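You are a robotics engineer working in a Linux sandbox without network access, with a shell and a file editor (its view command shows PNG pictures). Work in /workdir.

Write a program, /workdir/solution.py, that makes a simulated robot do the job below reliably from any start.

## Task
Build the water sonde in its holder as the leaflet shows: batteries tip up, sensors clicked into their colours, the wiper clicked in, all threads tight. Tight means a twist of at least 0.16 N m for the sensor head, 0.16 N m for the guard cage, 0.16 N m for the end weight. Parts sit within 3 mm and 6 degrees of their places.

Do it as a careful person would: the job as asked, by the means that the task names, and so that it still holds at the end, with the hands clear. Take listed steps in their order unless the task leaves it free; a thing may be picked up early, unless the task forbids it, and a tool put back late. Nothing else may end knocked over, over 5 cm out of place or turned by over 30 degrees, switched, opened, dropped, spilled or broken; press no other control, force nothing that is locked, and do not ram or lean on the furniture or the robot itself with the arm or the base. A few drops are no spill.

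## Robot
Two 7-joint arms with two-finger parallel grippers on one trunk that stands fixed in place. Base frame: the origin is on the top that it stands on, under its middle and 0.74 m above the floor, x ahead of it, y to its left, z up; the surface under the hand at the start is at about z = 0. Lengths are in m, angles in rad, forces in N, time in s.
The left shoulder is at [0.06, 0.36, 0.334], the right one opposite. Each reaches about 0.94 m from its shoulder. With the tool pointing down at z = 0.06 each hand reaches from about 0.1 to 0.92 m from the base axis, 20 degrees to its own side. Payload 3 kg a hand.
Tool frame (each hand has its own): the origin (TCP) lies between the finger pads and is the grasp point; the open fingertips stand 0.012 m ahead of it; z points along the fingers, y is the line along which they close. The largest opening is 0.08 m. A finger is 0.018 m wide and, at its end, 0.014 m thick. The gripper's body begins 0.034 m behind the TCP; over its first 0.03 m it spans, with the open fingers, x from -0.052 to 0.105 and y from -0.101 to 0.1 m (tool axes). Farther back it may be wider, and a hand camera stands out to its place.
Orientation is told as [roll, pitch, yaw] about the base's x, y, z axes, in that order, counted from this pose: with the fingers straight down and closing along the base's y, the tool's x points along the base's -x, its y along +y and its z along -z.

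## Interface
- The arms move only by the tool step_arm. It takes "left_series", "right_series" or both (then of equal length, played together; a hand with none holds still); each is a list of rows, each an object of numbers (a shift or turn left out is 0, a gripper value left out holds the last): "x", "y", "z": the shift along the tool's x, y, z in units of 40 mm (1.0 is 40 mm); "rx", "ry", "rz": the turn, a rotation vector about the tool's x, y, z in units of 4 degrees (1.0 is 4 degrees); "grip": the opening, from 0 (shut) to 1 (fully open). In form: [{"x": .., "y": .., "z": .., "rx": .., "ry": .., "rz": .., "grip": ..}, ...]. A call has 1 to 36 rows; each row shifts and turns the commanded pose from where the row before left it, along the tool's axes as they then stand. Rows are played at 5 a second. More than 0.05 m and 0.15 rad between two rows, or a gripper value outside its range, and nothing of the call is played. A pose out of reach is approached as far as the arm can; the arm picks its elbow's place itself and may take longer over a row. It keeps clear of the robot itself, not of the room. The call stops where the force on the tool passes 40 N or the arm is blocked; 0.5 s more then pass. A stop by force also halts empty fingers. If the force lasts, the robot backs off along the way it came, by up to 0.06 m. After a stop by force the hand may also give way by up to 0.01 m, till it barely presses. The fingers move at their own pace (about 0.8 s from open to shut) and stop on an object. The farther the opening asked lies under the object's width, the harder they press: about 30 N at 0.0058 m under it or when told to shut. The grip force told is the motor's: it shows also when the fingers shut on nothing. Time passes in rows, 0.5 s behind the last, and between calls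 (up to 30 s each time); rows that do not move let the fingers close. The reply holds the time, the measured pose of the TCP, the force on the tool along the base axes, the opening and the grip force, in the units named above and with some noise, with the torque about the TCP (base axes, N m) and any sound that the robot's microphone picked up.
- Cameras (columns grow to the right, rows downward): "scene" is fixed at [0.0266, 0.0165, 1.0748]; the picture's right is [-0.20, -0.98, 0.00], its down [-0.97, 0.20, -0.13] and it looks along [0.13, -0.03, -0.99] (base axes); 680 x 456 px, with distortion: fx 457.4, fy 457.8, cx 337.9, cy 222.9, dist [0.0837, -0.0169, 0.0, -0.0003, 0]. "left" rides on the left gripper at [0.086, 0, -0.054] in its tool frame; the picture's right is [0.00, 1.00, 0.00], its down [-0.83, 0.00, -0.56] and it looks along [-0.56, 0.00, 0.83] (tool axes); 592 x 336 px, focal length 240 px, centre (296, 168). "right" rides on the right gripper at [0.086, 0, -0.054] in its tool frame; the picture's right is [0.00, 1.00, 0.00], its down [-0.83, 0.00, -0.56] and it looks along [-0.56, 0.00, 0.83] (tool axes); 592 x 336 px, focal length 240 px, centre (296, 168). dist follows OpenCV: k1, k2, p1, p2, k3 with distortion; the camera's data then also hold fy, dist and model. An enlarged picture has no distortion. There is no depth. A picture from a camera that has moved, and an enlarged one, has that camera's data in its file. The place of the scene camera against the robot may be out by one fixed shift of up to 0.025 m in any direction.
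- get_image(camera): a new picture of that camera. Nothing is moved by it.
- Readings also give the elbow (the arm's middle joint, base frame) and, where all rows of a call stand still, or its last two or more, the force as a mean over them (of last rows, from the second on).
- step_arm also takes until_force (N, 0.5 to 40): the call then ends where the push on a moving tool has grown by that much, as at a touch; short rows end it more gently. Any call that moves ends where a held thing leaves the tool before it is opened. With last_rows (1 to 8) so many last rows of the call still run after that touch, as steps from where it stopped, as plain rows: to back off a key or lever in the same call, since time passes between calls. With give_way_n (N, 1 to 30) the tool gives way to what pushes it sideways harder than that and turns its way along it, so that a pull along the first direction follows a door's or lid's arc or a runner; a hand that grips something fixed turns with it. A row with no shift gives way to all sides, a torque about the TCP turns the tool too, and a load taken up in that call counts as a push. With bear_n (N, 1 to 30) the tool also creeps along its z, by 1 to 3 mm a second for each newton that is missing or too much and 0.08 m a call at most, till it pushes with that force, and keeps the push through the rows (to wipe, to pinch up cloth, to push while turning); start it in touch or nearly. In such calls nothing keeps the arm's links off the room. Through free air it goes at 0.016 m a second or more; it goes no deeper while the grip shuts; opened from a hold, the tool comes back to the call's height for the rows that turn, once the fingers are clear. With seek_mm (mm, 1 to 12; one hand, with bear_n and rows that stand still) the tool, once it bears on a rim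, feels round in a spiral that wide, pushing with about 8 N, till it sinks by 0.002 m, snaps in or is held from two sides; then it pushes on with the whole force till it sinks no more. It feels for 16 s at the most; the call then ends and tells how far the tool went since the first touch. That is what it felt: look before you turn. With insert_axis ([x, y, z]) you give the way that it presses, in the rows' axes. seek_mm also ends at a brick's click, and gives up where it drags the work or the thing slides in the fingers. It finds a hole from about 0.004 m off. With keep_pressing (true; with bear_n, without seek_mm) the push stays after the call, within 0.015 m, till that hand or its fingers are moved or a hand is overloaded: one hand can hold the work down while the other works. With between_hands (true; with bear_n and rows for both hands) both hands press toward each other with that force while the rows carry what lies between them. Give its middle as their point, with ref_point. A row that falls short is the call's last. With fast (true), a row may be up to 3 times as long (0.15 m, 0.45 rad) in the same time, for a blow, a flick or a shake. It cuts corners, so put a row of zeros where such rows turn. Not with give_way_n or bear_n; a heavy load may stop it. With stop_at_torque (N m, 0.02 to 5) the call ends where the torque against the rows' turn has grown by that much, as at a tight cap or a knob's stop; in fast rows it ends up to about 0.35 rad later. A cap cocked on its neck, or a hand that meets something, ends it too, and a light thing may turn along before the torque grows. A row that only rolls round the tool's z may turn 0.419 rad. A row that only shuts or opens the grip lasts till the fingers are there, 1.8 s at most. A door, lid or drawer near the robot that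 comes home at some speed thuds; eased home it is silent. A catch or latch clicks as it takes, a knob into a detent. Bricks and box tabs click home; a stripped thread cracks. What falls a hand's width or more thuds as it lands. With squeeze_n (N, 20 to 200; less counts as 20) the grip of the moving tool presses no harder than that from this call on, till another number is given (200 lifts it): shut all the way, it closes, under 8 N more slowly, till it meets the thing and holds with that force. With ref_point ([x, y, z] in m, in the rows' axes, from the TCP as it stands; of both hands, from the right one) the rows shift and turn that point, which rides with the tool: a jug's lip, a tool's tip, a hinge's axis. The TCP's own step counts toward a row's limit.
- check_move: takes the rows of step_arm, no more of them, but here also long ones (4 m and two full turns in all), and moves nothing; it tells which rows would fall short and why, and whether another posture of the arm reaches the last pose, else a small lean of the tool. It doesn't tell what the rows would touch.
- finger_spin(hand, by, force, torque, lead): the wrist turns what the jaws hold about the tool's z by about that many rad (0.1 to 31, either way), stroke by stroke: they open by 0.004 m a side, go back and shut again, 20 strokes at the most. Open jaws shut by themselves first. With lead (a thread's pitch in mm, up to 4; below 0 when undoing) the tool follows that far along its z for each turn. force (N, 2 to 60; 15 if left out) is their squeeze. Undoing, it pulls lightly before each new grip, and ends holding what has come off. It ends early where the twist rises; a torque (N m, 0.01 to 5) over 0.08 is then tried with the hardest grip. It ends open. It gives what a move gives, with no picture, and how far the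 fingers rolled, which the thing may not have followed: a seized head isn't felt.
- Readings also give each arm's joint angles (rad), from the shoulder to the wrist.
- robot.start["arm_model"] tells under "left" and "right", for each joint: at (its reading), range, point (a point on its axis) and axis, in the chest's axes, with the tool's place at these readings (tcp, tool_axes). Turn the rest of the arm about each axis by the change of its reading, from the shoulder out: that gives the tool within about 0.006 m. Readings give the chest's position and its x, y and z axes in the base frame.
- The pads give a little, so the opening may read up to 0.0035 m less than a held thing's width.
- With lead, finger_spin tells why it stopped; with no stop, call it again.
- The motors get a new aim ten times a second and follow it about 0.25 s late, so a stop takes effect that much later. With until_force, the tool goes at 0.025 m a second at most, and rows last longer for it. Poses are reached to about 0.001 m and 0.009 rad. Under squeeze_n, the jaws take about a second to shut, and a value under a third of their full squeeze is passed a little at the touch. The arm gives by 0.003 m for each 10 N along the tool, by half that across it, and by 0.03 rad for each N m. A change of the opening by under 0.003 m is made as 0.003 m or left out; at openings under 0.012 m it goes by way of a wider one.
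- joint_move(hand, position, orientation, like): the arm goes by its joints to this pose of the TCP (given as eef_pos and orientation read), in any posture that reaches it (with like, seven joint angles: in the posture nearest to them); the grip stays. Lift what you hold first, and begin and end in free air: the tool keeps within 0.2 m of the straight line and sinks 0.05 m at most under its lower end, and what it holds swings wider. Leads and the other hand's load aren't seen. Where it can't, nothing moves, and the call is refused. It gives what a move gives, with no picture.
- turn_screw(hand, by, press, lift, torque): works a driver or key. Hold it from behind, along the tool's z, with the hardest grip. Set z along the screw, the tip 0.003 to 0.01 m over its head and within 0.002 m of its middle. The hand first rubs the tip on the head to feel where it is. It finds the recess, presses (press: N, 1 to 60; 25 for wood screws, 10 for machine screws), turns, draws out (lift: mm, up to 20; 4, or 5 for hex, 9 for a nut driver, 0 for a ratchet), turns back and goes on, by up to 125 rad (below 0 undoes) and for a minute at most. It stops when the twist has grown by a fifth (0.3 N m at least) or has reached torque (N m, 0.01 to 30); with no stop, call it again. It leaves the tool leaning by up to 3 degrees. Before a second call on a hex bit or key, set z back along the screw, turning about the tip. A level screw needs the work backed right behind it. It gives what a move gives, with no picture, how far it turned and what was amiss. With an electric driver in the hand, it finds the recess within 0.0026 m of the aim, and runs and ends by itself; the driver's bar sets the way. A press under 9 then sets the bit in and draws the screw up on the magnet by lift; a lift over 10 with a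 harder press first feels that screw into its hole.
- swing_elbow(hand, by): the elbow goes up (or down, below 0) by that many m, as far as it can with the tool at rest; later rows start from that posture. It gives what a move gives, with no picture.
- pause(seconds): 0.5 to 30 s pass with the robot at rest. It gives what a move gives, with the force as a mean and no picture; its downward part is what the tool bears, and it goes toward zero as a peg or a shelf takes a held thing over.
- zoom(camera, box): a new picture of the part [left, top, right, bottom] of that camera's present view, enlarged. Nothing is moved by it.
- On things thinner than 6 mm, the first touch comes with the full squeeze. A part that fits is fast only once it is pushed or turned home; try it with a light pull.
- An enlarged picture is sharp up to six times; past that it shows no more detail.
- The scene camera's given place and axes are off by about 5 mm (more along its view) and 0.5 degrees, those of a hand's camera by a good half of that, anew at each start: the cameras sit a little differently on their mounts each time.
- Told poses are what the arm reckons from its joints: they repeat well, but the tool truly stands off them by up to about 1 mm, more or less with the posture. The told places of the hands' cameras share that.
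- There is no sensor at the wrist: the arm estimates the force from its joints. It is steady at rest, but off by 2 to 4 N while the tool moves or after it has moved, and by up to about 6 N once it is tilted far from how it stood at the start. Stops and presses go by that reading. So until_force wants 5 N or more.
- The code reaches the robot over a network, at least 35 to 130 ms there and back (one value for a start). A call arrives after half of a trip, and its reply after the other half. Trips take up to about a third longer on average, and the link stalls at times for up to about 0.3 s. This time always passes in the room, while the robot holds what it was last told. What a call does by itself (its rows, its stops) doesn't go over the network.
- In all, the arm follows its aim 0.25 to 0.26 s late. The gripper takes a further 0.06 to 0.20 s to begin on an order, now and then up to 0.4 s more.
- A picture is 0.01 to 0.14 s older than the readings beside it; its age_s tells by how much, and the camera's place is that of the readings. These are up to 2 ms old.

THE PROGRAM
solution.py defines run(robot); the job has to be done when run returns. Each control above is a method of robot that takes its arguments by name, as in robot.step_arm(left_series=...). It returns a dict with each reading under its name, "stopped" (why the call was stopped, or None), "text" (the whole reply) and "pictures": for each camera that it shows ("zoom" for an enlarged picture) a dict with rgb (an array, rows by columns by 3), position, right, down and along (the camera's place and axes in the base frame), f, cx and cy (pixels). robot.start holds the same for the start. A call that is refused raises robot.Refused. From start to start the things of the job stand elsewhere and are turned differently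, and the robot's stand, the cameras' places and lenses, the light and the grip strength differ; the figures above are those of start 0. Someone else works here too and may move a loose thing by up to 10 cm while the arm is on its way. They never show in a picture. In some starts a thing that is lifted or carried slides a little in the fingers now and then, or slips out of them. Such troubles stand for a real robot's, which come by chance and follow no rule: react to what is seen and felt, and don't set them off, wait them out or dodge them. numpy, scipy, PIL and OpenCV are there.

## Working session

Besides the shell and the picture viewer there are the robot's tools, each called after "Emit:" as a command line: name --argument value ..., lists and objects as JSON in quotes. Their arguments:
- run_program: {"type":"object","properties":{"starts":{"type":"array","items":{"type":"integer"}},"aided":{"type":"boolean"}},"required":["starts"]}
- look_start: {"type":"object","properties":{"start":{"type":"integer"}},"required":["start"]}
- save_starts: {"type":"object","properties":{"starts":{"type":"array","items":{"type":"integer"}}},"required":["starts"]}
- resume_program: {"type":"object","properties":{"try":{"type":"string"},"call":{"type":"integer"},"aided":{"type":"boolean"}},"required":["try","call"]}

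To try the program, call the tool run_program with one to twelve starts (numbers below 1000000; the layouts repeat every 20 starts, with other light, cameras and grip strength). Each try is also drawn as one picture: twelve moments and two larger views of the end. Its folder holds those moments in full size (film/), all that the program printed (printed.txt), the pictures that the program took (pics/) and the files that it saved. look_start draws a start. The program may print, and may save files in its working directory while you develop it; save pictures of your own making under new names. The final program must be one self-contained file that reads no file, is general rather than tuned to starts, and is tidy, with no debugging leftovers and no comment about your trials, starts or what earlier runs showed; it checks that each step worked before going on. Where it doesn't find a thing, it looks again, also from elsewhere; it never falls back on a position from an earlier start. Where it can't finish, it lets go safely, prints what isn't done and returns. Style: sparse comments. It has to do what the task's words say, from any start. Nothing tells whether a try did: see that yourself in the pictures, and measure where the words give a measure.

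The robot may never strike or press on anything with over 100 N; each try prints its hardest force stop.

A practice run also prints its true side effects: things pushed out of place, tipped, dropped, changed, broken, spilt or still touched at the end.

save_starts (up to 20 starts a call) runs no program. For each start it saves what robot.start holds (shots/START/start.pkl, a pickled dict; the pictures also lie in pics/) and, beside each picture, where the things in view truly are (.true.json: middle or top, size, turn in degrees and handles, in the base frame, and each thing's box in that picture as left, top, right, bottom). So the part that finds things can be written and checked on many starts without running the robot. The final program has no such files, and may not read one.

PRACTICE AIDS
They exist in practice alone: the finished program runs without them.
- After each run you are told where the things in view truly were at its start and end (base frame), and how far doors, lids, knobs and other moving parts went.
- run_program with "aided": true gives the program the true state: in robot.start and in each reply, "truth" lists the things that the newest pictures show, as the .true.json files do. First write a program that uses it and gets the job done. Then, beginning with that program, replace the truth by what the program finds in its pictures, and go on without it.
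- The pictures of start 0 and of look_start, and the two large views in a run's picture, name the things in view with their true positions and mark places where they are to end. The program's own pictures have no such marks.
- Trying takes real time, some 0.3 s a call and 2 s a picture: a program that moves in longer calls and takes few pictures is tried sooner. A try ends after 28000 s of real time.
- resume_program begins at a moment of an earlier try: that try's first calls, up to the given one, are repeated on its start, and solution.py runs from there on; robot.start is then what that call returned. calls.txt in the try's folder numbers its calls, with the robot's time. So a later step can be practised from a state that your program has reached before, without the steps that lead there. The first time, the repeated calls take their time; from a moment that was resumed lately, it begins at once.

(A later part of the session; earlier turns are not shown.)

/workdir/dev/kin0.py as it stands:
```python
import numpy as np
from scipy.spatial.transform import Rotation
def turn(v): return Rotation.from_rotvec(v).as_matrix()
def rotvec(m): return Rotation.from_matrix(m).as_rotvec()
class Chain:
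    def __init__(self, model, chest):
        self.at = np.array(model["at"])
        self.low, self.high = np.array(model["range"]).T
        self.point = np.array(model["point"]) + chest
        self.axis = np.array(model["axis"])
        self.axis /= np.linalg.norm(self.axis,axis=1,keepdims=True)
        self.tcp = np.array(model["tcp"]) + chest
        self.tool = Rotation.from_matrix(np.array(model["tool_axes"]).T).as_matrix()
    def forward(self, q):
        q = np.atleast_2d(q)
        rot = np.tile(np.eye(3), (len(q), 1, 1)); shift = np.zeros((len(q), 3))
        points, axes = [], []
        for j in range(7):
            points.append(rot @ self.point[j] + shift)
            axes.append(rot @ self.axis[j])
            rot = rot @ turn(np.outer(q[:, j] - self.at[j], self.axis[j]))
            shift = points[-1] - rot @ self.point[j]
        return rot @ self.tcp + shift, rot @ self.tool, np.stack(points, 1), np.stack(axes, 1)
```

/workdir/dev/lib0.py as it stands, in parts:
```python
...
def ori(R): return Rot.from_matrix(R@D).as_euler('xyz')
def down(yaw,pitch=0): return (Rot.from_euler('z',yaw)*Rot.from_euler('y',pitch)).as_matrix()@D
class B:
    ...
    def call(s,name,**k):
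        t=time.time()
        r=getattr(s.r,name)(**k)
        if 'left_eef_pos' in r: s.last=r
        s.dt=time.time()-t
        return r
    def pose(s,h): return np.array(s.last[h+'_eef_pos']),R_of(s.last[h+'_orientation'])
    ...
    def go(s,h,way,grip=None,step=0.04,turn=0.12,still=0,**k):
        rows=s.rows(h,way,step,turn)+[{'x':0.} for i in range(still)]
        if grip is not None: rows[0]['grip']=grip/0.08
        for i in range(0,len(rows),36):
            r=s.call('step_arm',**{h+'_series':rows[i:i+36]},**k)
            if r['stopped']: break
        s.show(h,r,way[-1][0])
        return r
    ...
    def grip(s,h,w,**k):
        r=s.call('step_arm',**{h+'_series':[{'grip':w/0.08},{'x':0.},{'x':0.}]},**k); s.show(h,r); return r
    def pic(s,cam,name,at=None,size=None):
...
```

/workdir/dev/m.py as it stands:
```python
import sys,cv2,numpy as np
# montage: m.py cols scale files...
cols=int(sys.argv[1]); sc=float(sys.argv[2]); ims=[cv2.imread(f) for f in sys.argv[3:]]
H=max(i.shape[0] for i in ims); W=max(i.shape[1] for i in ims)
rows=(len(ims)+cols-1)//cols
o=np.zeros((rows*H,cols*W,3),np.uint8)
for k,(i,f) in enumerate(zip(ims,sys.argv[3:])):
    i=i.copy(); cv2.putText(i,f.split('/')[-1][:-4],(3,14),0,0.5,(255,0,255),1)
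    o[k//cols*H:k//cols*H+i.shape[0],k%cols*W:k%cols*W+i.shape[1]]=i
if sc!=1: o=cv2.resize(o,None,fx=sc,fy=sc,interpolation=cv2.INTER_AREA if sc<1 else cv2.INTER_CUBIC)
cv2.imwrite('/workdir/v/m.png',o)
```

```bash
cd /workdir; cut -c1-150 runs/008_start10/printed.txt | head -24 | sed 's/F=.*//'; python3 dev/m.py 3 0.75 runs/008_start10/{s0,l0,r0,l1,r1,r2,r3,r4,r6}.png
```

```text
t=1.2 dt=0.6 left p=[0.6024 0.0402 0.3998] o=[0.0, 0.001, 0.0] err=[ 0.   0.4 -0.2] 
t=2.2 dt=0.5 right p=[ 0.4132 -0.4541  0.4006] o=[0.0, 0.0, 0.0] err=[-0.2 -0.1  0.6] 
t=6.3 dt=1.9 left p=[0.0596 0.8497 0.3688] o=[0.0, -0.002, 1.569] err=[-0.7 -0.1  0.2] 
   took 4.1 maxdq 2.03 q [-1.499, -0.201, -0.068, 2.199, -0.014, 1.14, 0.009] [-1.57, -0.2, 0, 2.2, 0, 1.14, 0] fk err [0.3 0.3 0.5]
t=7.8 dt=1.0 right p=[ 0.4899 -0.5957  0.3685] o=[0.0, -0.001, -0.499] err=[ 0.1 -0.6 -0. ] 
   took 1.5 maxdq 0.41 q [-0.471, -0.201, -0.028, 2.199, -0.007, 1.14, 0.003] [-0.5, -0.2, 0, 2.2, 0, 1.14, 0] fk err [-0.1  0.   1. ]
t=10.5 dt=1.3 right p=[ 0.0602 -0.8498  0.3688] o=[0.002, 0.0, -1.571] err=[-0.1  0.3  0.3] 
   took 2.7 maxdq 1.1 q [-1.51, -0.199, -0.058, 2.197, -0.01, 1.143, 0.009] [-1.57, -0.2, 0, 2.2, 0, 1.14, 0] fk err [-0.3 -0.6  0.2]
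t=13.1 dt=1.0 left p=[0.0602 0.9809 0.5248] o=[-0.001, -0.941, 1.569] err=[-0.3  0.3 -0. ] 
   took 2.6 maxdq 0.94 q [-1.538, -0.199, -0.033, 2.199, -0.019, 0.201, 0.014] [-1.57, -0.2, 0, 2.2, 0, 0.2, 0] fk err [-0.3 -0.  -0.3]
t=15.4 dt=1.1 right p=[ 0.0604 -0.9806  0.5251] o=[0.005, -0.943, -1.574] err=[0.1 0.4 0.4] 
   took 2.3 maxdq 0.94 q [-1.543, -0.201, -0.026, 2.199, -0.003, 0.199, 0.002] [-1.57, -0.2, 0, 2.2, 0, 0.2, 0] fk err [ 0.  -0.4  1. ]
t=20.8 dt=2.5 right p=[ 0.4154 -0.0595  0.2938] o=[0.003, 0.002, 0.002] err=[-0.5  0.9 -0.2] 
   took 5.4 maxdq 2.24 q [0.661, -0.199, 0.038, 2.4, 0.016, 0.941, 0.689] [0.7, -0.2, 0, 2.4, 0, 0.94, 0.7] fk err [-0.2 -0.5 -0.4]
t=25.7 dt=2.4 right p=[ 0.416  -0.0604  0.2937] o=[-0.002, 0.0, 3.0] err=[ 0.  -0.  -0.3] 
   took 4.9 maxdq 2.99 q [0.696, -0.199, 0.003, 2.4, 0.002, 0.941, -2.302] [0.7, -0.2, 0, 2.4, 0, 0.94, -2.3] fk err [-0.  -0.4 -0.2]
t=26.8 dt=0.5 right p=[ 0.4272 -0.0504  0.2556] o=[0.0, -0.002, 2.998] err=[-0.1  0.5  0. ] 
   took 1.1 maxdq 0.1 q [0.695, -0.098, 0.005, 2.398, 0.003, 0.843, -2.3] [0.7, -0.1, 0, 2.4, 0, 0.84, -2.3] fk err [-0.  -0.3 -0.4]
t=28.4 dt=0.8 right p=[0.4966 0.0071 0.2733] o=[-0.338, 0.29, 2.95] err=[ 0.  -0.4  0.2] 
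   took 1.6 maxdq 0.54 q [0.688, -0.002, 0.012, 2.402, 0.0, 0.298, -2.299] [0.7, 0.0, 0, 2.4, 0, 0.3, -2.3] fk err [-0.3  0.2  0.3]
t=33.4 dt=2.2 right p=[0.5883 0.085  0.5591] o=[0.955, -0.773, -0.414] err=[-0.1  0.1 -0.1] 
   took 5.0 maxdq 3.0 q [0.649, 0.0, 0.049, 2.002, -0.023, -0.003, 0.719] [0.7, 0.0, 0, 2.0, 0, 0.0, 0.7] fk err [-0.5  0.3 -0.5]
t=36.0 dt=1.1 right p=[ 0.4515 -0.0189  0.1637] o=[0.024, 0.042, 0.217] err=[-0.3 -0.2 -0.7] 
   took 2.6 maxdq 0.85 q [-0.161, 0.286, 0.86, 2.302, -0.276, 0.695, 0.682] [-0.2, 0.3, 0.9, 2.3, -0.3, 0.7, 0.7] fk err [ 0.6 -0.6  0.3]
```

View /workdir/v/m.png

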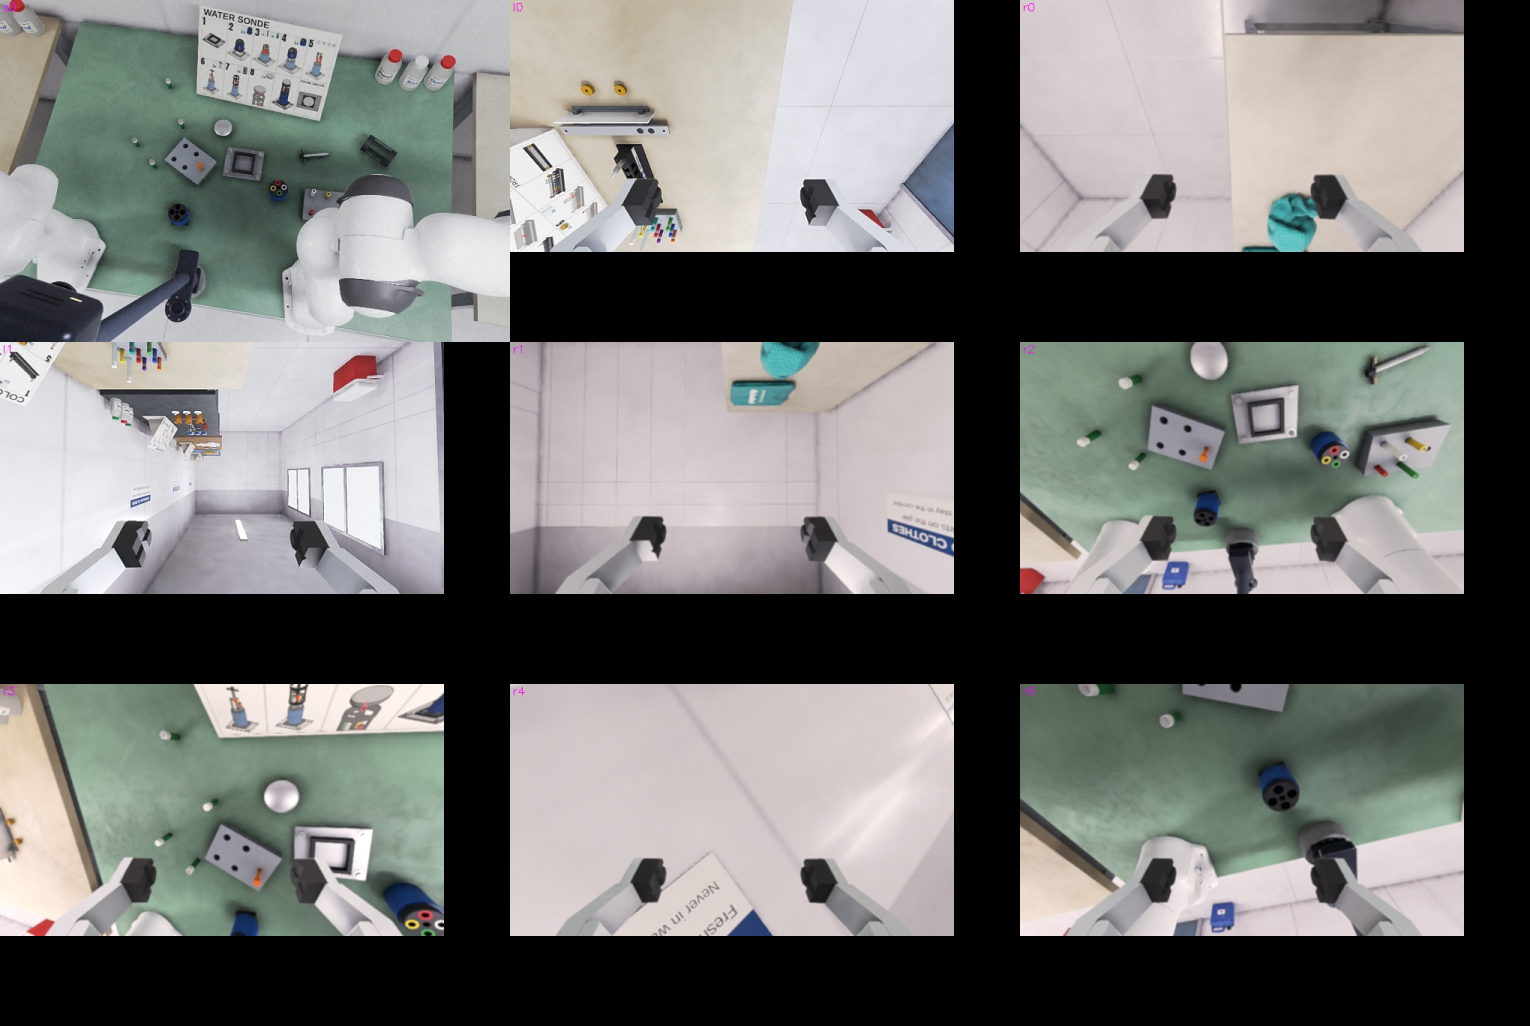

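```bash
cd /workdir; cat > solution.py <<'E'
import sys; sys.path.insert(0,'/workdir/dev')
from lib0 import *
from kin0 import *
def run(robot):
    b=B(robot); b.show=lambda h,r,aim=None: r['stopped'] and print(r['stopped'])
    T={t['name']:t for t in robot.start['truth']}
    rad=np.radians
    ch={h:Chain(robot.start['arm_model'][h],np.array(robot.start['chest position'])) for h in('left','right')}
    def jm(h,q):
        p,R,_,_=ch[h].forward(np.array(q))
        r=b.call('joint_move',hand=h,position=p[0].tolist(),orientation=ori(R[0]).tolist(),like=list(q))
    for h in('left','right'):
        p,R=b.pose(h); b.go(h,[([p[0],p[1],0.4],None)])
    jm('left',[-1.57,-0.6,0,2.5,0,1.24,0])
    b.go('right',[([0.4,0,0.4],None)])
    b.pic('scene','scene')
    yaws=[0,80,160]
    items=[('holder',[0.373,0.03,0.01],0.12,0.16)]
    for n,size in(('end weight',0.08),('sensor head',0.1),('green battery',0.07),('drying capsule',0.08),('battery housing',0.11),('guard cage',0.13),('oxygen sensor',0.09),('wiper',0.11)):
        items.append((n.split()[0],T[n]['centre'],T[n]['foot_top_z'][1]+(0.07 if n!='wiper' else 0.16),size))
    for n,c,z,size in items:
        P=np.array([c[0],c[1],z])
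        if n=='wiper': P[:2]+=[0.02,0.03]
        p,R=b.pose('right')
        b.go('right',[([p[0],p[1],0.17],None),([P[0],P[1],0.17],None)])
        for k,y in enumerate(yaws):
            b.go('right',[(P,down(rad(y)))],still=2,turn=0.145)
            b.pic('right',f'{n}{k}',at=c,size=size)
        yaws=yaws[::-1]
    b.go('right',[([0.4,0,0.25],down(rad(80))),([0.42,0,0.25],down(0))])
    for k,y in enumerate((0.1,0.02,-0.06)):
        b.go('right',[([0.5,y,0.16],down(0,-0.3))],still=3)
        b.pic('right',f'leaf{k}',at=[0.615,y,0.07],size=0.13)
E
```

```text
(no output)
```

Emit:
run_program --starts '[16]' --aided true

```text
start 16: the program ran to its end; ended at 109 s after 105 calls; force stops 0; side effects: none; picture: runs/009_start16/film.png
truly, at the start (base frame, m): battery housing middle [0.455, 0.181, 0.037], turned 134.0 degrees; green battery middle [0.264, 0.23, 0.025], turned 24.0 degrees; green battery middle [0.277, 0.086, 0.025], turned 117.0 degrees; green battery middle [0.29, 0.309, 0.025], turned -74.0 degrees; green battery middle [0.383, 0.182, 0.025], turned 173.0 degrees; drying capsule middle [0.388, 0.28, 0.036], turned -90.0 degrees; sensor head middle [0.225, 0.011, 0.029], turned -64.0 degrees; acidity sensor middle [0.428, -0.22, 0.032], turned -95.0 degrees; conductivity sensor middle [0.48, -0.269, 0.036], turned -95.0 degrees; oxygen sensor middle [0.424, -0.265, 0.04], turned -95.0 degrees; turbidity sensor middle [0.484, -0.224, 0.044], turned -95.0 degrees; wiper middle [0.304, -0.238, 0.006], turned 88.0 degrees; guard cage middle [0.46, -0.02, 0.029], turned -160.0 degrees; end weight middle [0.349, -0.14, 0.01], turned 64.0 degrees; leaflet middle [0.688, 0.026, 0.133], turned -89.0 degrees; cell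 block middle [0.388, 0.325, 0.012], turned -90.0 degrees
truly, at the end (base frame, m): battery housing middle [0.455, 0.181, 0.037], turned 134.0 degrees; green battery middle [0.264, 0.23, 0.025], turned 24.0 degrees; green battery middle [0.277, 0.086, 0.025], turned 117.0 degrees; green battery middle [0.29, 0.309, 0.025], turned -74.0 degrees; green battery middle [0.383, 0.182, 0.025], turned 173.0 degrees; drying capsule middle [0.388, 0.28, 0.036], turned -90.0 degrees; sensor head middle [0.225, 0.011, 0.029], turned -64.0 degrees; acidity sensor middle [0.428, -0.22, 0.032], turned -95.0 degrees; oxygen sensor middle [0.424, -0.265, 0.04], turned -95.0 degrees; turbidity sensor middle [0.484, -0.224, 0.044], turned -95.0 degrees; wiper middle [0.304, -0.238, 0.006], turned 88.0 degrees; guard cage middle [0.46, -0.02, 0.029], turned -160.0 degrees; end weight middle [0.349, -0.14, 0.01], turned 64.0 degrees; leaflet middle [0.688, 0.026, 0.133], turned -89.0 degrees; sensor block middle [0.452, -0.267, 0.015], turned -95.0 degrees; sample bottle middle [0.76, -0.37, 0.068], turned -107.0 degrees
```

```bash
cd /workdir; python3 - <<'E'
import cv2,numpy as np
d='runs/009_start16/'
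for k in range(3): cv2.imwrite(f'v/l{k}.png',cv2.rotate(cv2.imread(d+f'leaf{k}.png'),cv2.ROTATE_180))
E
d=runs/009_start16; python3 dev/m.py 3 0.85 v/l0.png v/l1.png v/l2.png $d/guard?.png $d/wiper0.png $d/holder0.png $d/green0.png
```

```text
(no output)
```

View /workdir/v/m.png

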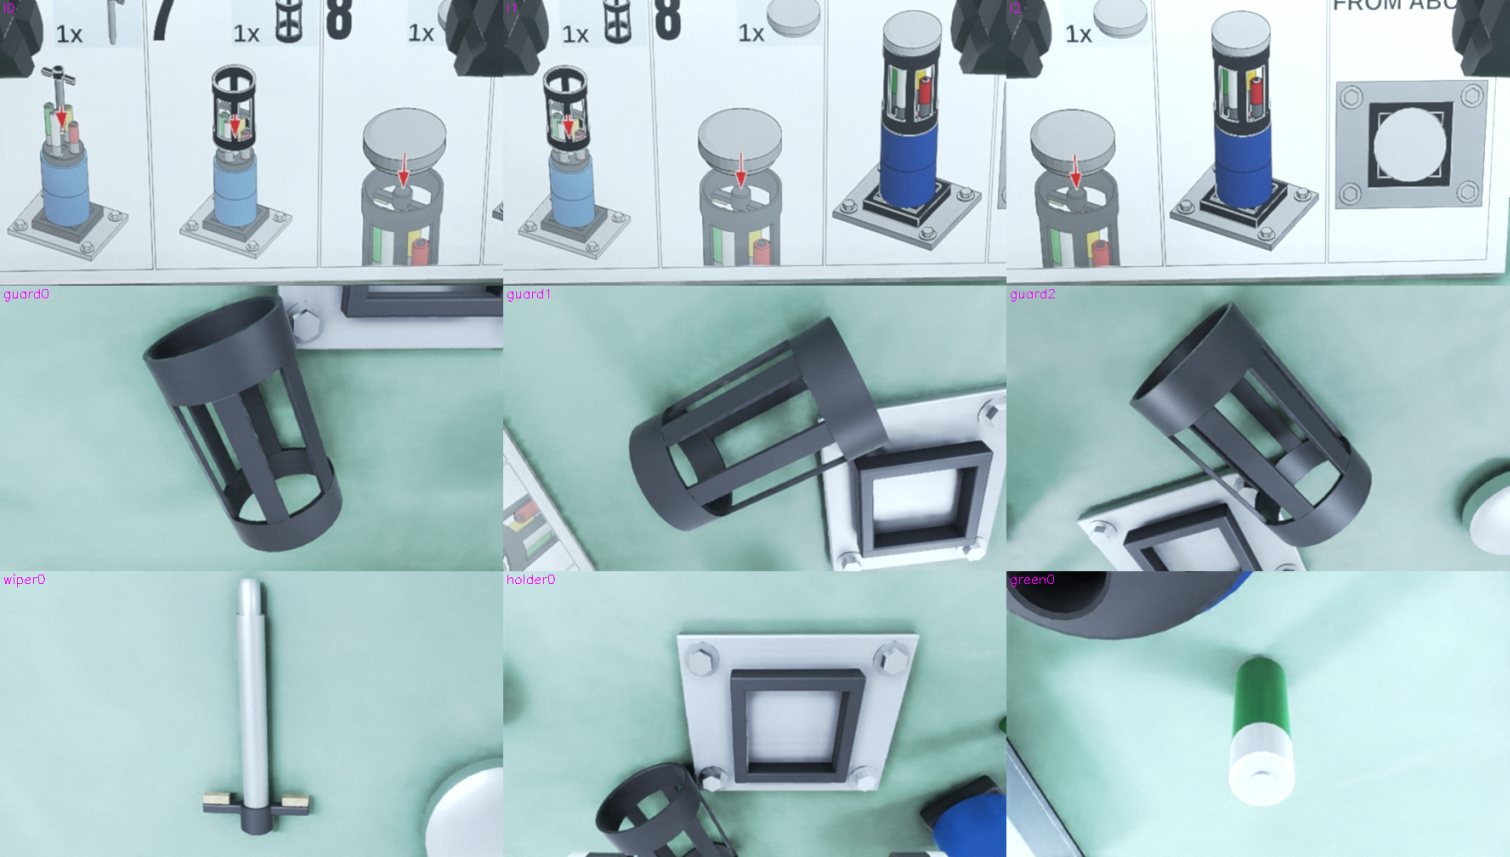

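```bash
mkdir -p /workdir/src; cd /workdir; cat > src/a_base.py <<'E'
"""Builds the water sonde in its holder. Lengths are in m unless a table says mm."""
import itertools
from dataclasses import dataclass, field

import cv2
import numpy as np
from scipy.spatial import cKDTree
from scipy.spatial.transform import Rotation

MM = 0.001
X, Y, Z = np.eye(3)
DOWN = np.diag([-1.0, 1.0, -1.0])
HANDS = ("left", "right")


class Trouble(Exception):
    """A step did not work; it may be tried again."""


def unit(v):
    return v / np.maximum(np.linalg.norm(v, axis=-1, keepdims=True), 1e-12)


def norm(v):
    return float(np.linalg.norm(v))


def turn(vector):
    return Rotation.from_rotvec(vector).as_matrix()


def rotvec(matrix):
    return Rotation.from_matrix(matrix).as_rotvec()


def angle(a, b):
    return float(np.arccos(np.clip(unit(a) @ unit(b), -1, 1)))


def swing(a, b):
    """The shortest turn that takes direction a to direction b."""
    axis = np.cross(a, b)
    if norm(axis) < 1e-9:
        axis = np.cross(a, X if abs(a[0]) < 0.9 else Y)
    return turn(unit(axis) * angle(a, b))


def circle(count, start=0.0):
    t = start + np.arange(count) * 2 * np.pi / count
    return np.stack([np.cos(t), np.sin(t), 0 * t], 1)


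class Pose:
    """A place p and axes r (columns)."""

    def __init__(self, p, r=None):
        self.p = np.array(p, float)
        self.r = np.eye(3) if r is None else np.array(r, float)

    def __matmul__(self, other):
        return Pose(self.p + self.r @ other.p, self.r @ other.r)

    def __call__(self, points):
        return np.asarray(points) @ self.r.T + self.p

    def inverse(self):
        return Pose(-self.p @ self.r, self.r.T)

    def local(self, points):
        return (np.asarray(points) - self.p) @ self.r

    def moved(self, shift):
        return Pose(self.p + shift, self.r)

    def turned(self, rotation, about):
        return Pose(about + rotation @ (self.p - about), rotation @ self.r)

    @property
    def axis(self):
        return self.r[:, 2]

    @property
    def yaw(self):
        return float(np.arctan2(self.r[1, 0], self.r[0, 0]))


def upright(p, yaw=0.0):
    return Pose(p, turn(Z * yaw))


def from_above(p, yaw):
    return Pose(p, turn(Z * yaw) @ DOWN)
E
cat > dev/measure.py <<'E'
import sys,pickle
exec(open('/workdir/src/a_base.py').read())
class View:
    def __init__(s,p,fix=None):
        s.rgb=p['rgb']; s.f=p['f']; s.c=np.array([p['cx'],p['cy']])-0.5
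        s.told=Pose(p['position'],Rotation.from_matrix(np.array([p['right'],p['down'],p['along']]).T).as_matrix())
        s.set(np.zeros(6) if fix is None else fix)
        s.log=cv2.GaussianBlur(np.log(s.rgb.astype('f4')+20),(0,0),0.8)
    def set(s,x): s.pose=s.told@Pose(x[:3],turn(x[3:]))
    def project(s,P):
        d=s.pose.local(P); return d[...,:2]/d[...,2:]*s.f+s.c
def load(n,fix=None,d='runs/009_start16/'): return View(pickle.load(open('/workdir/'+d+n+'.pkl','rb')),fix)
def rect(v,o,ex,ey,w,h,s=8,gamma=0.6,grid=False):
    a,b=np.meshgrid(np.arange(-w/2,w/2,1/s),np.arange(-h/2,h/2,1/s))
    uv=v.project(np.array(o)+(a[...,None]*np.array(ex)+b[...,None]*np.array(ey))/1000).astype('f4')
    im=cv2.remap(v.rgb[:,:,::-1],uv[...,0],uv[...,1],cv2.INTER_CUBIC)
    im=(255*(im/255.)**gamma).astype('u1')
    for x in range(-int(w/2)//5*5,int(w/2)+1,5):
        XX=int((x+w/2)*s); cv2.line(im,(XX,0),(XX,10 if x%10 else 16),(255,0,255),1)
        if x%10==0: cv2.putText(im,str(x),(XX+2,26),0,0.35,(255,0,255),1)
    for y in range(-int(h/2)//5*5,int(h/2)+1,5):
        YY=int((y+h/2)*s); cv2.line(im,(0,YY),(10 if y%10 else 16,YY),(255,0,255),1)
        if y%10==0: cv2.putText(im,str(y),(18,YY+3),0,0.35,(255,0,255),1)
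    return im
def outline(drums,boxes,marks,eye):
    P=[];T=[]
    th=np.arctan2(eye[1],eye[0]); rho=np.hypot(*eye[:2])
    for z0,z1,r in drums:
        for sg in(-1,1):
            a=th+sg*np.arccos(min(1,r/rho)); z=np.linspace(z0,z1,14)[1:-1]
            P.append(np.c_[np.tile([r*np.cos(a),r*np.sin(a)],(len(z),1)),z]); T.append(np.tile(Z,(len(z),1)))
        for z in(z0,z1):
            c=circle(40,th); P.append(c*r+Z*z); T.append(np.cross(Z,c))
    for x,y,z,r in marks:
        c=circle(24); P.append(c*r+[x,y,z]); T.append(np.cross(Z,c))
    for c,h in boxes:
        c=np.array(c);h=np.array(h)
        for k in range(3):
            for s in itertools.product((-1,1),repeat=2):
                o=np.insert(np.array(s,float),k,0); t=np.linspace(-.8,.8,12)[:,None]*np.eye(3)[k]
                P.append(c+h*(o+t)); T.append(np.tile(np.eye(3)[k],(12,1)))
    P=np.vstack(P);T=np.vstack(T); d=eye-P; vis=np.ones(len(P),bool); e=0.25e-3
    d=np.where(abs(d)<1e-9,1e-9,d)
    for z0,z1,r in drums:
        a=(d[:,:2]**2).sum(1); b=(P[:,:2]*d[:,:2]).sum(1); cc=(P[:,:2]**2).sum(1)-(r-e)**2
        disc=b*b-a*cc; sq=np.sqrt(np.maximum(disc,0)); t=np.sort([(z0+e-P[:,2])/d[:,2],(z1-e-P[:,2])/d[:,2]],0)
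        vis&=~((disc>0)&(np.minimum((-b+sq)/a,t[1])>np.maximum(np.maximum((-b-sq)/a,t[0]),0)))
    for c,h in boxes:
        c=np.array(c);h=np.array(h)-e
        t=np.sort([(c-h-P)/d,(c+h-P)/d],0); vis&=~(t[1].min(1)>np.maximum(t[0].max(1),0))
    return P,T,vis
def fit(views,model,x0,sig,reaches=(3,2,1.2,.8,.6,.6),draw=None,cam=False):
    x=np.array(x0,float); sig=np.array(sig,float)
    def ev(x,v):
        if cam: v.set(x[-6:])
        pose,dr,bx,mk=model(x)
        P,T,vis=outline(dr,bx,mk,pose.local(v.pose.p)); P=pose(P); uv=v.project(P)
        n=unit(v.project(P+1e-4*T@pose.r.T)-uv)[:,::-1]*[1,-1]
        return uv,n,vis,v.f/v.pose.local(P)[:,2].mean()*MM
    for reach in reaches:
        A=[];B=[];W=[];dd=[]
        for v in views:
            uv,n,vis,sc=ev(x,v); H,Wd=v.rgb.shape[:2]
            vis&=(uv[:,0]>4)&(uv[:,0]<Wd-5)&(uv[:,1]>4)&(uv[:,1]<H-5)
            s=np.arange(-np.ceil(reach*sc)-1.5,np.ceil(reach*sc)+2,.5)
            q=(uv[:,None]+s[None,:,None]*n[:,None]).astype('f4')
            pr=cv2.remap(v.log,q[...,0],q[...,1],cv2.INTER_LINEAR,borderMode=cv2.BORDER_REPLICATE)
            g=np.linalg.norm(pr[:,2:]-pr[:,:-2],axis=2); s=s[1:-1]
            peak=(g[:,1:-1]>=g[:,:-2])&(g[:,1:-1]>=g[:,2:])
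            k=(peak*g[:,1:-1]*np.exp(-.5*(s[1:-1]/(reach*sc))**2)).argmax(1)+1; i=np.arange(len(k))
            off=s[k]+.25*(g[i,k-1]-g[i,k+1])/np.minimum(g[i,k-1]-2*g[i,k]+g[i,k+1],-1e-6)
            w=vis*peak[i,k-1]*np.clip(g[i,k]/.1,0,1)**2
            J=np.stack([((ev(x+1e-3*sig*e,v)[0]-uv)*n).sum(1)/1e-3 for e in np.eye(len(x))],1)
            A.append(J/sc);B.append(off/sc);W.append(w); dd.append((uv,n,off,w,vis))
        A,B,W=np.vstack(A),np.hstack(B),np.hstack(W); dx=np.zeros(len(x))
        for it in range(6):
            w=W/(1+((B-A@dx)/(reach*.3))**2)**2/.3**2
            dx=np.linalg.solve(A.T@(A*w[:,None])+np.eye(len(x)),A.T@(w*B)-(x-x0)/sig)
        x+=dx*sig
    res=B-A@dx; print('  inl',(W*(abs(res)<.3)).sum()/W.sum(),'rms',np.sqrt((w*res**2).sum()/w.sum()))
    if draw is not None:
        for v in views:
            uv,n,vis,sc=ev(x,v); im=(255*(v.rgb[:,:,::-1]/255.)**.7).astype('u1').copy()
            for p in uv[vis]: cv2.circle(im,tuple((p*16).astype(int)),10,(0,0,255),-1,cv2.LINE_AA,4)
            draw.append(im)
    return x
def sheet(ims,cols=3,sc=1,name='m'):
    H=max(i.shape[0] for i in ims);W=max(i.shape[1] for i in ims)
    o=np.zeros((-(-len(ims)//cols)*H,cols*W,3),'u1')
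    for k,i in enumerate(ims): o[k//cols*H:k//cols*H+i.shape[0],k%cols*W:k%cols*W+i.shape[1]]=i
    cv2.imwrite(f'/workdir/v/{name}.png',cv2.resize(o,None,fx=sc,fy=sc,interpolation=cv2.INTER_AREA))
np.set_printoptions(precision=2,suppress=True,linewidth=150)
E
cat > dev/m1.py <<'E'
exec(open('/workdir/dev/measure.py').read())
# camera from the head's coloured rings
ims=[]; cs=[]
def head(x):
    c=circle(4)*x[4]
    return upright([x[0],x[1],0],x[2]),[],[],[(a,b,x[3],x[5]) for a,b,_ in c]
V=[load(f'sensor{k}') for k in range(3)]
for v in V: ims.append(rect(v,[.225,.011,.058],X,Y,70,70,4))
V2=[load(f'holder{k}') for k in range(3)]
for v in V2: ims.append(rect(v,[.373,.03,.005],X,Y,140,140,2))
sheet(ims,6)
E
python3 dev/m1.py
```

```text
(no output)
```

View /workdir/v/m.png

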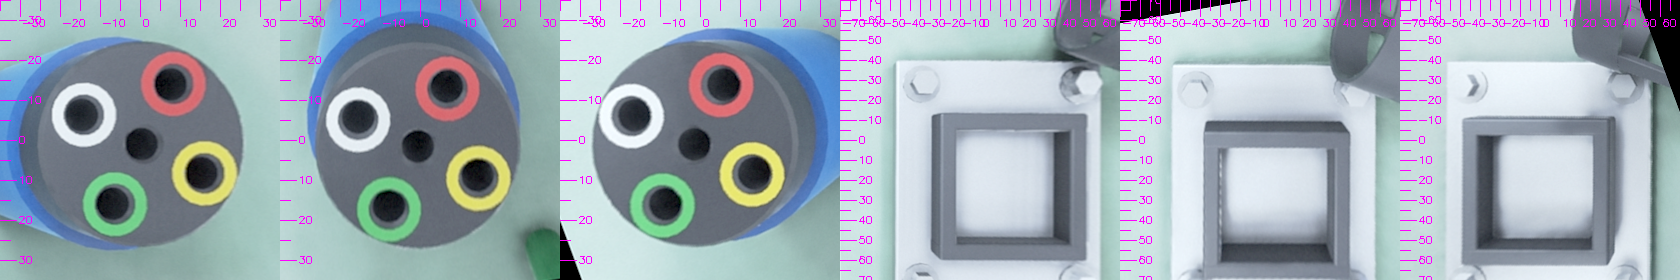

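```bash
cd /workdir; cat > dev/m1.py <<'E'
exec(open('/workdir/dev/measure.py').read())
ims=[]; R=np.radians
def F(name,model,x0,sig,fix,cam=False,**k):
    V=[load(f'{name}{k}',fix) for k in range(3)]; d=[]
    x=fit(V,model,x0,sig,draw=d,cam=cam,**k); ims.append(d[1]); print(name,x*1000); return x
def head(x):
    c=circle(4)*x[3]
    return upright([x[0],x[1],0],x[2]),[(0,x[5],.029),(x[5],.0575,x[6])],[],[(a,b,.058,x[4]) for a,b,_ in c]+[(a,b,.058,x[7]) for a,b,_ in c]
x=F('sensor',head,[.225,.011,R(-64),.0165,.008,.046,.0255,.005]+[0]*6,[3e-3,3e-3,.05,1e-3,5e-4,1e-3,5e-4,3e-4]+[3e-3]*3+[5e-3]*3,None,True)
fix=x[-6:]; np.save('/workdir/dev/fix16.npy',fix)
def holder(x):
    h=x[5];t=x[6];o=x[7];i=x[8];m=(o+i)/2;w=(o-i)/2;zc=(h+t)/2;zh=(t-h)/2
    return upright([x[0],x[1],0],x[2]),[],[((0,0,h/2),(x[3],x[4],h/2))]+[((s*m,0,zc),(w,o,zh)) for s in(-1,1)]+[((0,s*m,zc),(o,w,zh)) for s in(-1,1)],[]
F('holder',holder,[.381,.052,0,.05,.06,.005,.016,.034,.026],[3e-3,3e-3,.02]+[2e-3]*6,fix)
def housing(x):
    c=circle(4,x[10])*x[3]
    return upright([x[0],x[1],0],x[2]),[(x[8],x[5],.029),(x[5],.0735,x[6])],[((0,0,x[8]/2),(x[9],x[9],x[8]/2))],[(a,b,.074,x[4]) for a,b,_ in c]+[(0,0,.074,x[7])]
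F('battery',housing,[.455,.181,R(134),.0153,.0077,.062,.0255,.0048,.012,.025,0],[3e-3,3e-3,.05,1e-3,5e-4,1e-3,5e-4,3e-4,1e-3,1e-3,.05],fix)
F('green',lambda x:(upright([x[0],x[1],0]),[(0,x[2],x[4]),(x[2],x[3],x[4])],[],[]),[.264,.23,.034,.049,.007],[2e-3,2e-3,3e-3,1e-3,5e-4],fix)
F('drying',lambda x:(upright([x[0],x[1],0]),[(x[6],x[2],x[4]),(x[2],x[3],x[5])],[],[]),[.388,.28,.056,.066,.004,.007,.023],[2e-3,2e-3,3e-3,1e-3,5e-4,5e-4,1e-4],fix)
F('end',lambda x:(upright([x[0],x[1],0]),[(0,x[2],.0255),(x[2],x[3],x[4])],[],[]),[.349,-.14,.008,.017,.029],[2e-3,2e-3,1e-3,2e-3,5e-4],fix)
def lie(x,y,z,yaw,tilt=0,roll=0): return Pose([x,y,z],turn(Z*yaw)@turn(Y*(np.pi/2-tilt))@turn(Z*roll))
F('guard',lambda x:(lie(x[0],x[1],.029,x[2]),[(-x[3],-x[3]+x[4],.029),(-x[3]+x[4],x[3]-x[5],.029),(x[3]-x[5],x[3],.029)],[],[]),[.46,-.02,R(20),.049,.017,.017],[2e-3,2e-3,.03,1e-3,3e-3,3e-3],fix,reaches=(4,3,2,1,.6,.6))
F('wiper',lambda x:(lie(x[0],x[1],.006,x[2],.03),[(-.047,x[3],x[4]),(x[3],x[5],x[6]),(x[5],x[7],x[8])],[((0,0,x[9]),(.0025,x[10],.002))],[]),[.304,-.238,R(-2),-.036,.004,.035,.0055,.047,.007,.037,.022],[2e-3,2e-3,.03]+[1e-3]*8,fix)
sheet(ims,3,.8)
E
python3 dev/m1.py
```

```text
  inl 0.7541861 rms 0.09462049454953914
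sensor [  224.37    11.74 -1120.09    16.6      7.68    46.64    25.8      4.01    -0.38    -0.34    -0.56     2.48     1.66     1.7 ]
  inl 0.61728597 rms 0.10084640868200201
holder [379.09  50.53   3.74  49.02  59.83   9.54  20.81  33.17  25.99]
  inl 0.84527564 rms 0.0936731156282455
battery [ 454.3   181.09 2368.04   15.39    7.26   62.69   25.75    4.55   14.38   24.13  -19.68]
  inl nan rms nan
green [264. 230.  34.  49.   7.]
  inl 0.9627568 rms 0.07695407232777628
drying [387.32 280.65  56.48  65.41   5.12   6.93  23.  ]
  inl 0.8350752 rms 0.10152958383096583
end [ 348.55 -139.61    7.7    17.68   29.19]
  inl 0.6846937 rms 0.10910828748351116
guard [459.1  -19.22 351.67  49.25  18.05  17.91]
  inl 0.6021285 rms 0.10735746420053587
wiper [ 303.75 -237.58  -37.92  -35.75    3.76   35.09    5.08   46.52    6.72   36.89   21.69]<string>:80: RuntimeWarning: invalid value encountered in scalar divide
```

View /workdir/v/m.png

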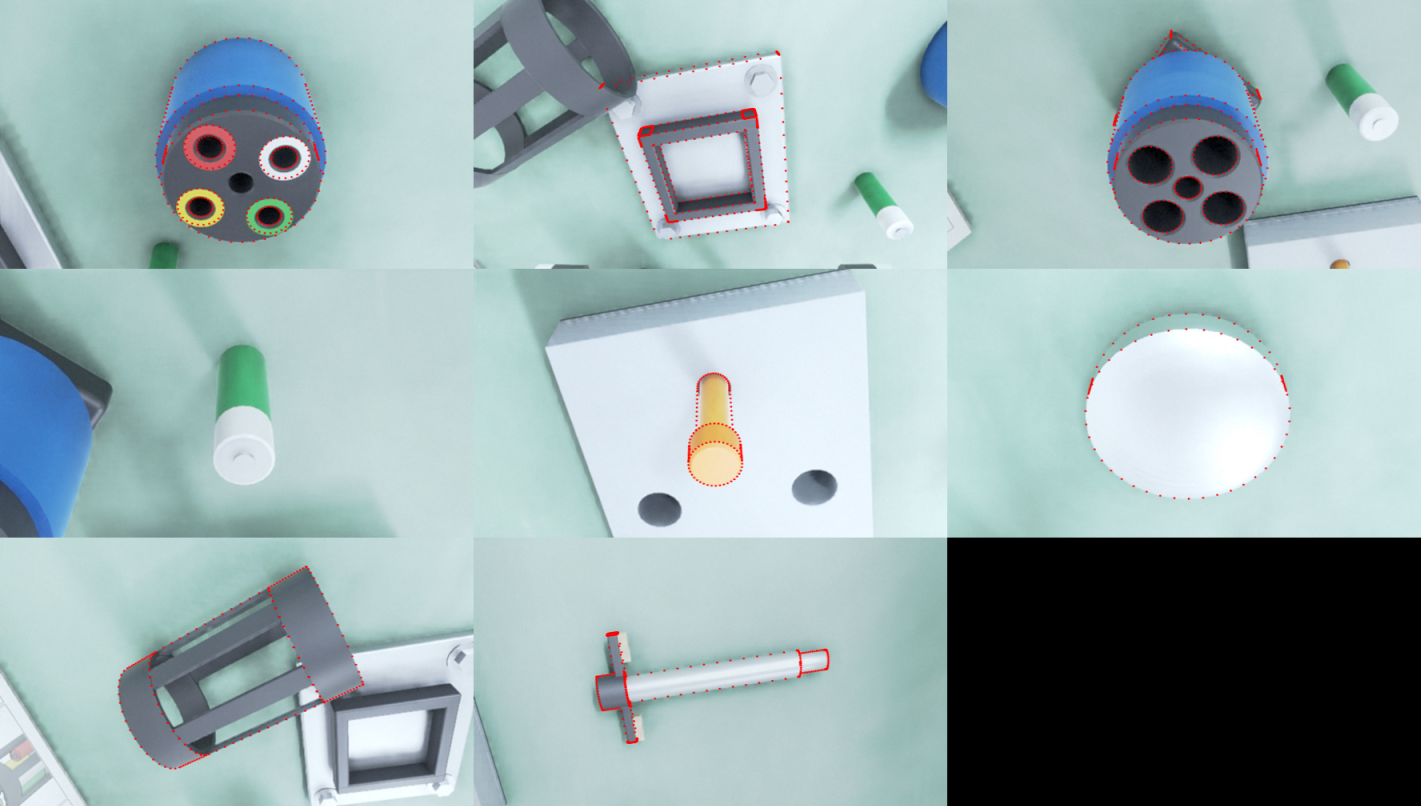

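```bash
cd /workdir; cat > dev/m2.py <<'E'
exec(open('/workdir/dev/measure.py').read())
ims=[]; R=np.radians; fix=np.load('/workdir/dev/fix16.npy')
def F(name,model,x0,sig,fix,cam=False,show=True,**k):
    V=[load(f'{name}{k}',fix) for k in range(3)]; d=[]
    x=fit(V,model,x0,sig,draw=d,cam=cam,**k)
    if show: ims.extend(d[:show])
    print(name,x*1000); return x
def holder(x):
    h=x[5];t=x[6];o=x[7];i=x[8];m=(o+i)/2;w=(o-i)/2;zc=(h+t)/2;zh=(t-h)/2
    return upright([x[0],x[1],0],x[2]),[],[((0,0,h/2),(x[3],x[4],h/2))]+[((s*m,0,zc),(w,o,zh)) for s in(-1,1)]+[((0,s*m,zc),(o,w,zh)) for s in(-1,1)],[]
for h,t in((.006,.018),(.008,.02),(.01,.022)):
  F('holder',holder,[.379,.051,0,.049,.06,h,t,.033,.025],[3e-3,3e-3,.02]+[2e-3]*6,fix,show=3*(h==.008))
F('green',lambda x:(upright([x[0],x[1],0]),[(0,x[2],x[4]),(x[2],x[3],x[4])],[],[]),[.383,.182,.034,.049,.007],[2e-3,2e-3,3e-3,1e-3,5e-4],fix,show=1)
F('drying',lambda x:(upright([x[0],x[1],0]),[(x[2],x[3],x[5]),(.03,x[2],x[4])],[],[(.022,.045,x[6],x[7]),(-.022,.045,x[6],x[7])]),[.388,.28,.056,.066,.004,.007,.023,.008],[2e-3,2e-3,3e-3,1e-3,5e-4,5e-4,1e-3,1e-3],fix,show=1)
ims.append(rect(load('drying0',fix),[.388,.325,.023],X,Y,148,84,4))
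ims.append(rect(load('oxygen1',fix),[.452,-.267,.029],X,Y,148,84,4))
ims.append(rect(load('wiper0',fix),[.304,-.238,.007],X,Y,110,60,5))
ims.append(rect(load('end0',fix),[.349,-.14,.018],X,Y,110,66,5,1.5))
sheet(ims,3,.8)
E
python3 dev/m2.py
```

```text
  inl 0.62724704 rms 0.10282410935744751
holder [379.07  50.52   4.01  49.11  59.79   9.55  20.84  33.15  25.99]
  inl 0.63079405 rms 0.10557202651341908
holder [379.06  50.5    3.96  49.16  59.7    9.53  20.88  33.14  26.  ]
  inl 0.61709625 rms 0.10308056523814867
holder [379.09  50.53   3.8   49.07  59.81   9.57  20.84  33.16  25.99]
  inl 0.75513303 rms 0.08503737438664635
green [381.63 182.3   36.39  49.2    7.17]
  inl 0.90152955 rms 0.07877845906690628
drying [387.32 280.65  56.47  65.41   4.02   6.93  24.16   8.1 ]
```

View /workdir/v/m.png

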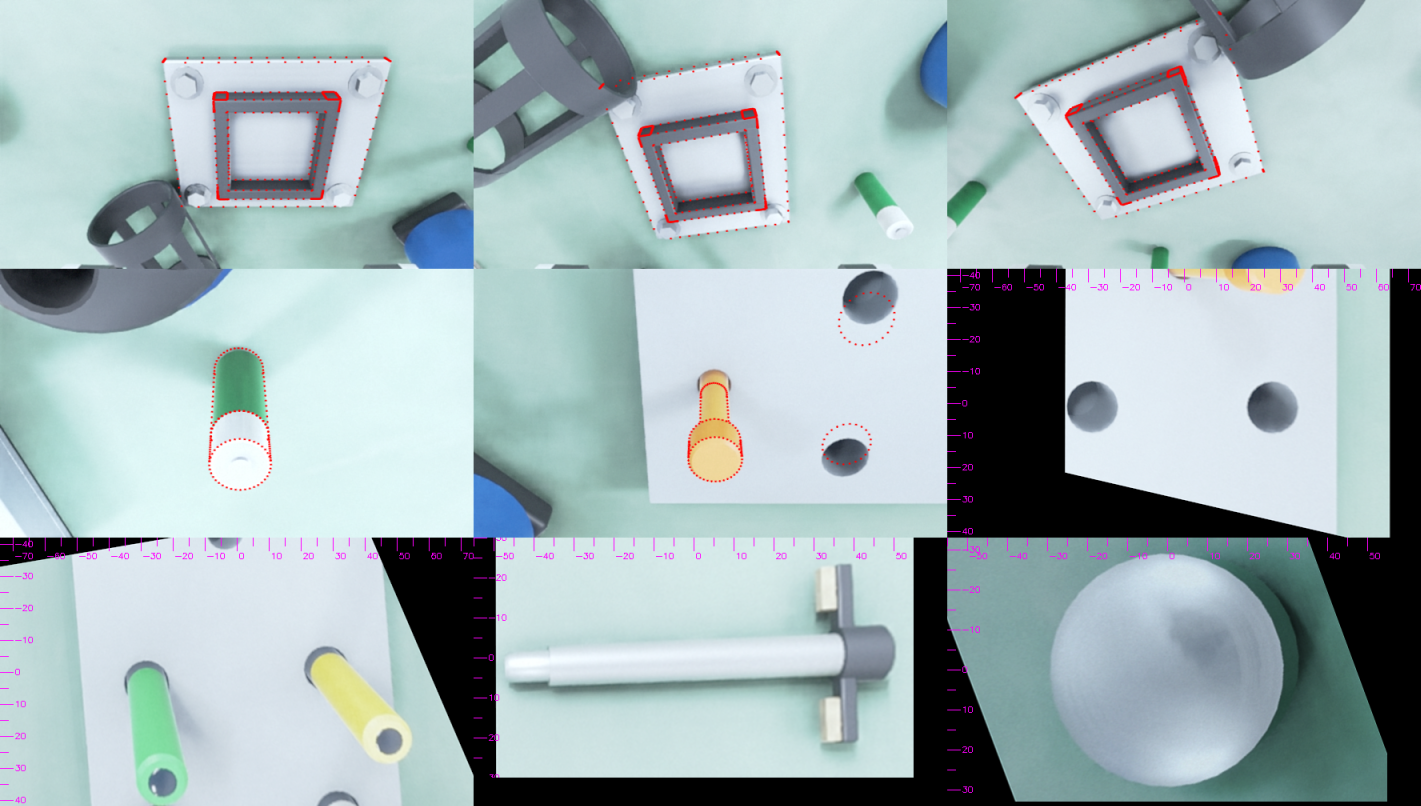

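```bash
cd /workdir; cat > dev/lib1.py <<'E'
import sys; sys.path.insert(0,'/workdir/dev')
exec(open('/workdir/dev/measure.py').read())
from lib0 import B,down,ori,R_of
from kin0 import Chain
rad=np.radians
class C(B):
    def __init__(s,robot):
        super().__init__(robot); s.cmd={}
        m=pickle.load(open('/workdir/shots/16/start.pkl','rb'))
        s.ch={h:Chain(m['arm_model'][h],np.array(m['chest position'])) for h in HANDS}
        s.fix=np.load('/workdir/dev/fix16.npy'); s.calls=0
    def call(s,name,**k):
        s.calls+=1; return super().call(name,**k)
    def meas(s,h): return super().pose(h)
    def pose(s,h): return s.cmd.get(h) or s.meas(h)
    def show(s,h,r,aim=None):
        if getattr(s,'quiet',0) and not r['stopped']: return
        p,R=s.meas(h)
        ex=[f'{k}: {v}' for k,v in r.items() if not k.startswith(('left_','right_','chest','left j','right j','stop')) and k not in('clock','text','pictures','truth')]
        print(f"#{s.calls} t={r['clock']:.0f} p={np.round(p*1000,1)} o={r[h+'_orientation']} F={r[h+'_force']} Mz={r[h+'_moment'][2]} w={r[h+'_width']*1000:.1f} g={r[h+'_grip_force']:.0f} {(r['stopped'] or '')[:75]}",*ex)
    def go(s,h,way,quiet=0,**k):
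        R=s.pose(h)[1]
        for p,r in way: R=R if r is None else r
        s.quiet=quiet; r=super().go(h,way,**k); s.quiet=0
        s.cmd[h]=None if r['stopped'] or 'bear_n' in k or 'out of reach' in r['text'] else (np.array(way[-1][0],float),R)
        return r
    def do(s,h,name,**k):
        r=s.call(name,**k); s.cmd[h]=None; s.show(h,r); return r
    def jm(s,h,q):
        p,R,_,_=s.ch[h].forward(np.array(q)); s.cmd[h]=None
        s.call('joint_move',hand=h,position=p[0].tolist(),orientation=ori(R[0]).tolist(),like=list(q))
    def over(s,h,P,yaw,z=0.2,**k):
        p,R=s.pose(h); y0=np.arctan2(-R[1,0],-R[0,0]); y0=(y0+1.5)%(2*np.pi)-1.5
        s.go(h,[([p[0],p[1],max(z,p[2])],None),([(p[0]+P[0])/2,(p[1]+P[1])/2,z],down((y0+yaw)/2)),([P[0],P[1],z],down(yaw)),(P,None)],turn=0.145,quiet=1,**k)
    def exact(s,h,P):
        for i in range(3):
            e=np.array(P)-s.meas(h)[0]
            if norm(e[:2])<0.0004: break
            s.go(h,[(s.pose(h)[0]+e*0.8,None)],quiet=1)
        print('   exact',i,np.round((s.meas(h)[0]-P)*1000,1))
    def truth(s,*names):
        r=s.call('get_image',camera='scene')
        for t in r.get('truth',[]):
            if any(n in t['name'] for n in names): print('   T',t['name'],t['centre'],t['yaw'],t['tilt'],t['foot_top_z'])
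E
cat > solution.py <<'E'
exec(open('/workdir/dev/lib1.py').read())
def run(robot):
    b=C(robot); h='right'
    for k in HANDS:
        p,R=b.pose(k); b.go(k,[([p[0],p[1],0.4],None)],quiet=1)
    b.jm('left',[-1.57,-0.6,0,2.5,0,1.24,0])
    H=np.array([.37907,.0505,0])
    b.go(h,[([0.4,0,0.4],None)],grip=0,quiet=1)
    for d,z in (([0,0,0],.03),([-0.03,0,0],.04),([-0.09,0,0],.02)):
        b.over(h,H+d+Z*z,0,z=0.08); b.go(h,[(H+d+Z*0.005,None)],step=0.001,until_force=6)
    b.over(h,[.4543,.1811,.11],rad(44.5),grip=0.075)
    b.go(h,[([.4543,.1811,.052],None)],step=.02,quiet=1); b.grip(h,0,squeeze_n=20)
    b.over(h,H+Z*0.085,0.004,z=0.13); b.exact(h,H+Z*0.085)
    b.pic(h,'h_in')
    b.go(h,[(b.pose(h)[0]-Z*0.035,None)],step=0.002,until_force=10)
    for d in (X,-X,Y,-Y):
        b.go(h,[(b.pose(h)[0]+Z*0.001+d*0.006,None)],step=0.0005,until_force=6)
        b.go(h,[(H+Z*b.pose(h)[0][2]-Z*0.001,None)],quiet=1)
    b.grip(h,0.075); b.over(h,H+Z*0.15,0,z=0.15,still=2)
    b.truth('housing')
    p=b.pic(h,'hous',at=H+Z*0.07,size=0.09)
    def housing(x):
        c=circle(4)*.0154
        return upright([x[0],x[1],x[3]],x[2]),[(.02,.0627,.029),(.0627,.0735,.02575)],[],[(a,b,.074,.0073) for a,b,_ in c]+[(0,0,.074,.0046)]
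    x=fit([View(p,b.fix)],housing,[H[0],H[1],0,.009],[2e-3,2e-3,.05,2e-3]); print(x*1000)
    top=x[3]+.074
    for k,c in enumerate(([.3816,.1823],[.2763,.0866])):
        b.over(h,[*c,.09],0,z=0.13,grip=0.035); b.go(h,[([*c,.05],None)],step=.02,quiet=1); b.grip(h,0)
        P=np.array([x[0],x[1],top+.05+.004])+turn(Z*x[2])@([.0154,0,0] if k==0 else [-.0154,0,0])+(0 if k==0 else 0.0012*Y)
        b.over(h,P,0,z=0.17); b.exact(h,P); b.pic(h,f'b_in{k}',at=P-Z*0.04,size=0.07)
        b.go(h,[(b.pose(h)[0]-Z*0.042,None)],step=0.003,until_force=8)
        b.grip(h,0.02); b.over(h,H+Z*0.15,0,z=0.15,still=2); b.truth('green'); b.pic(h,f'b_done{k}',at=H+Z*0.08,size=0.09)
E
```

```text
(no output)
```

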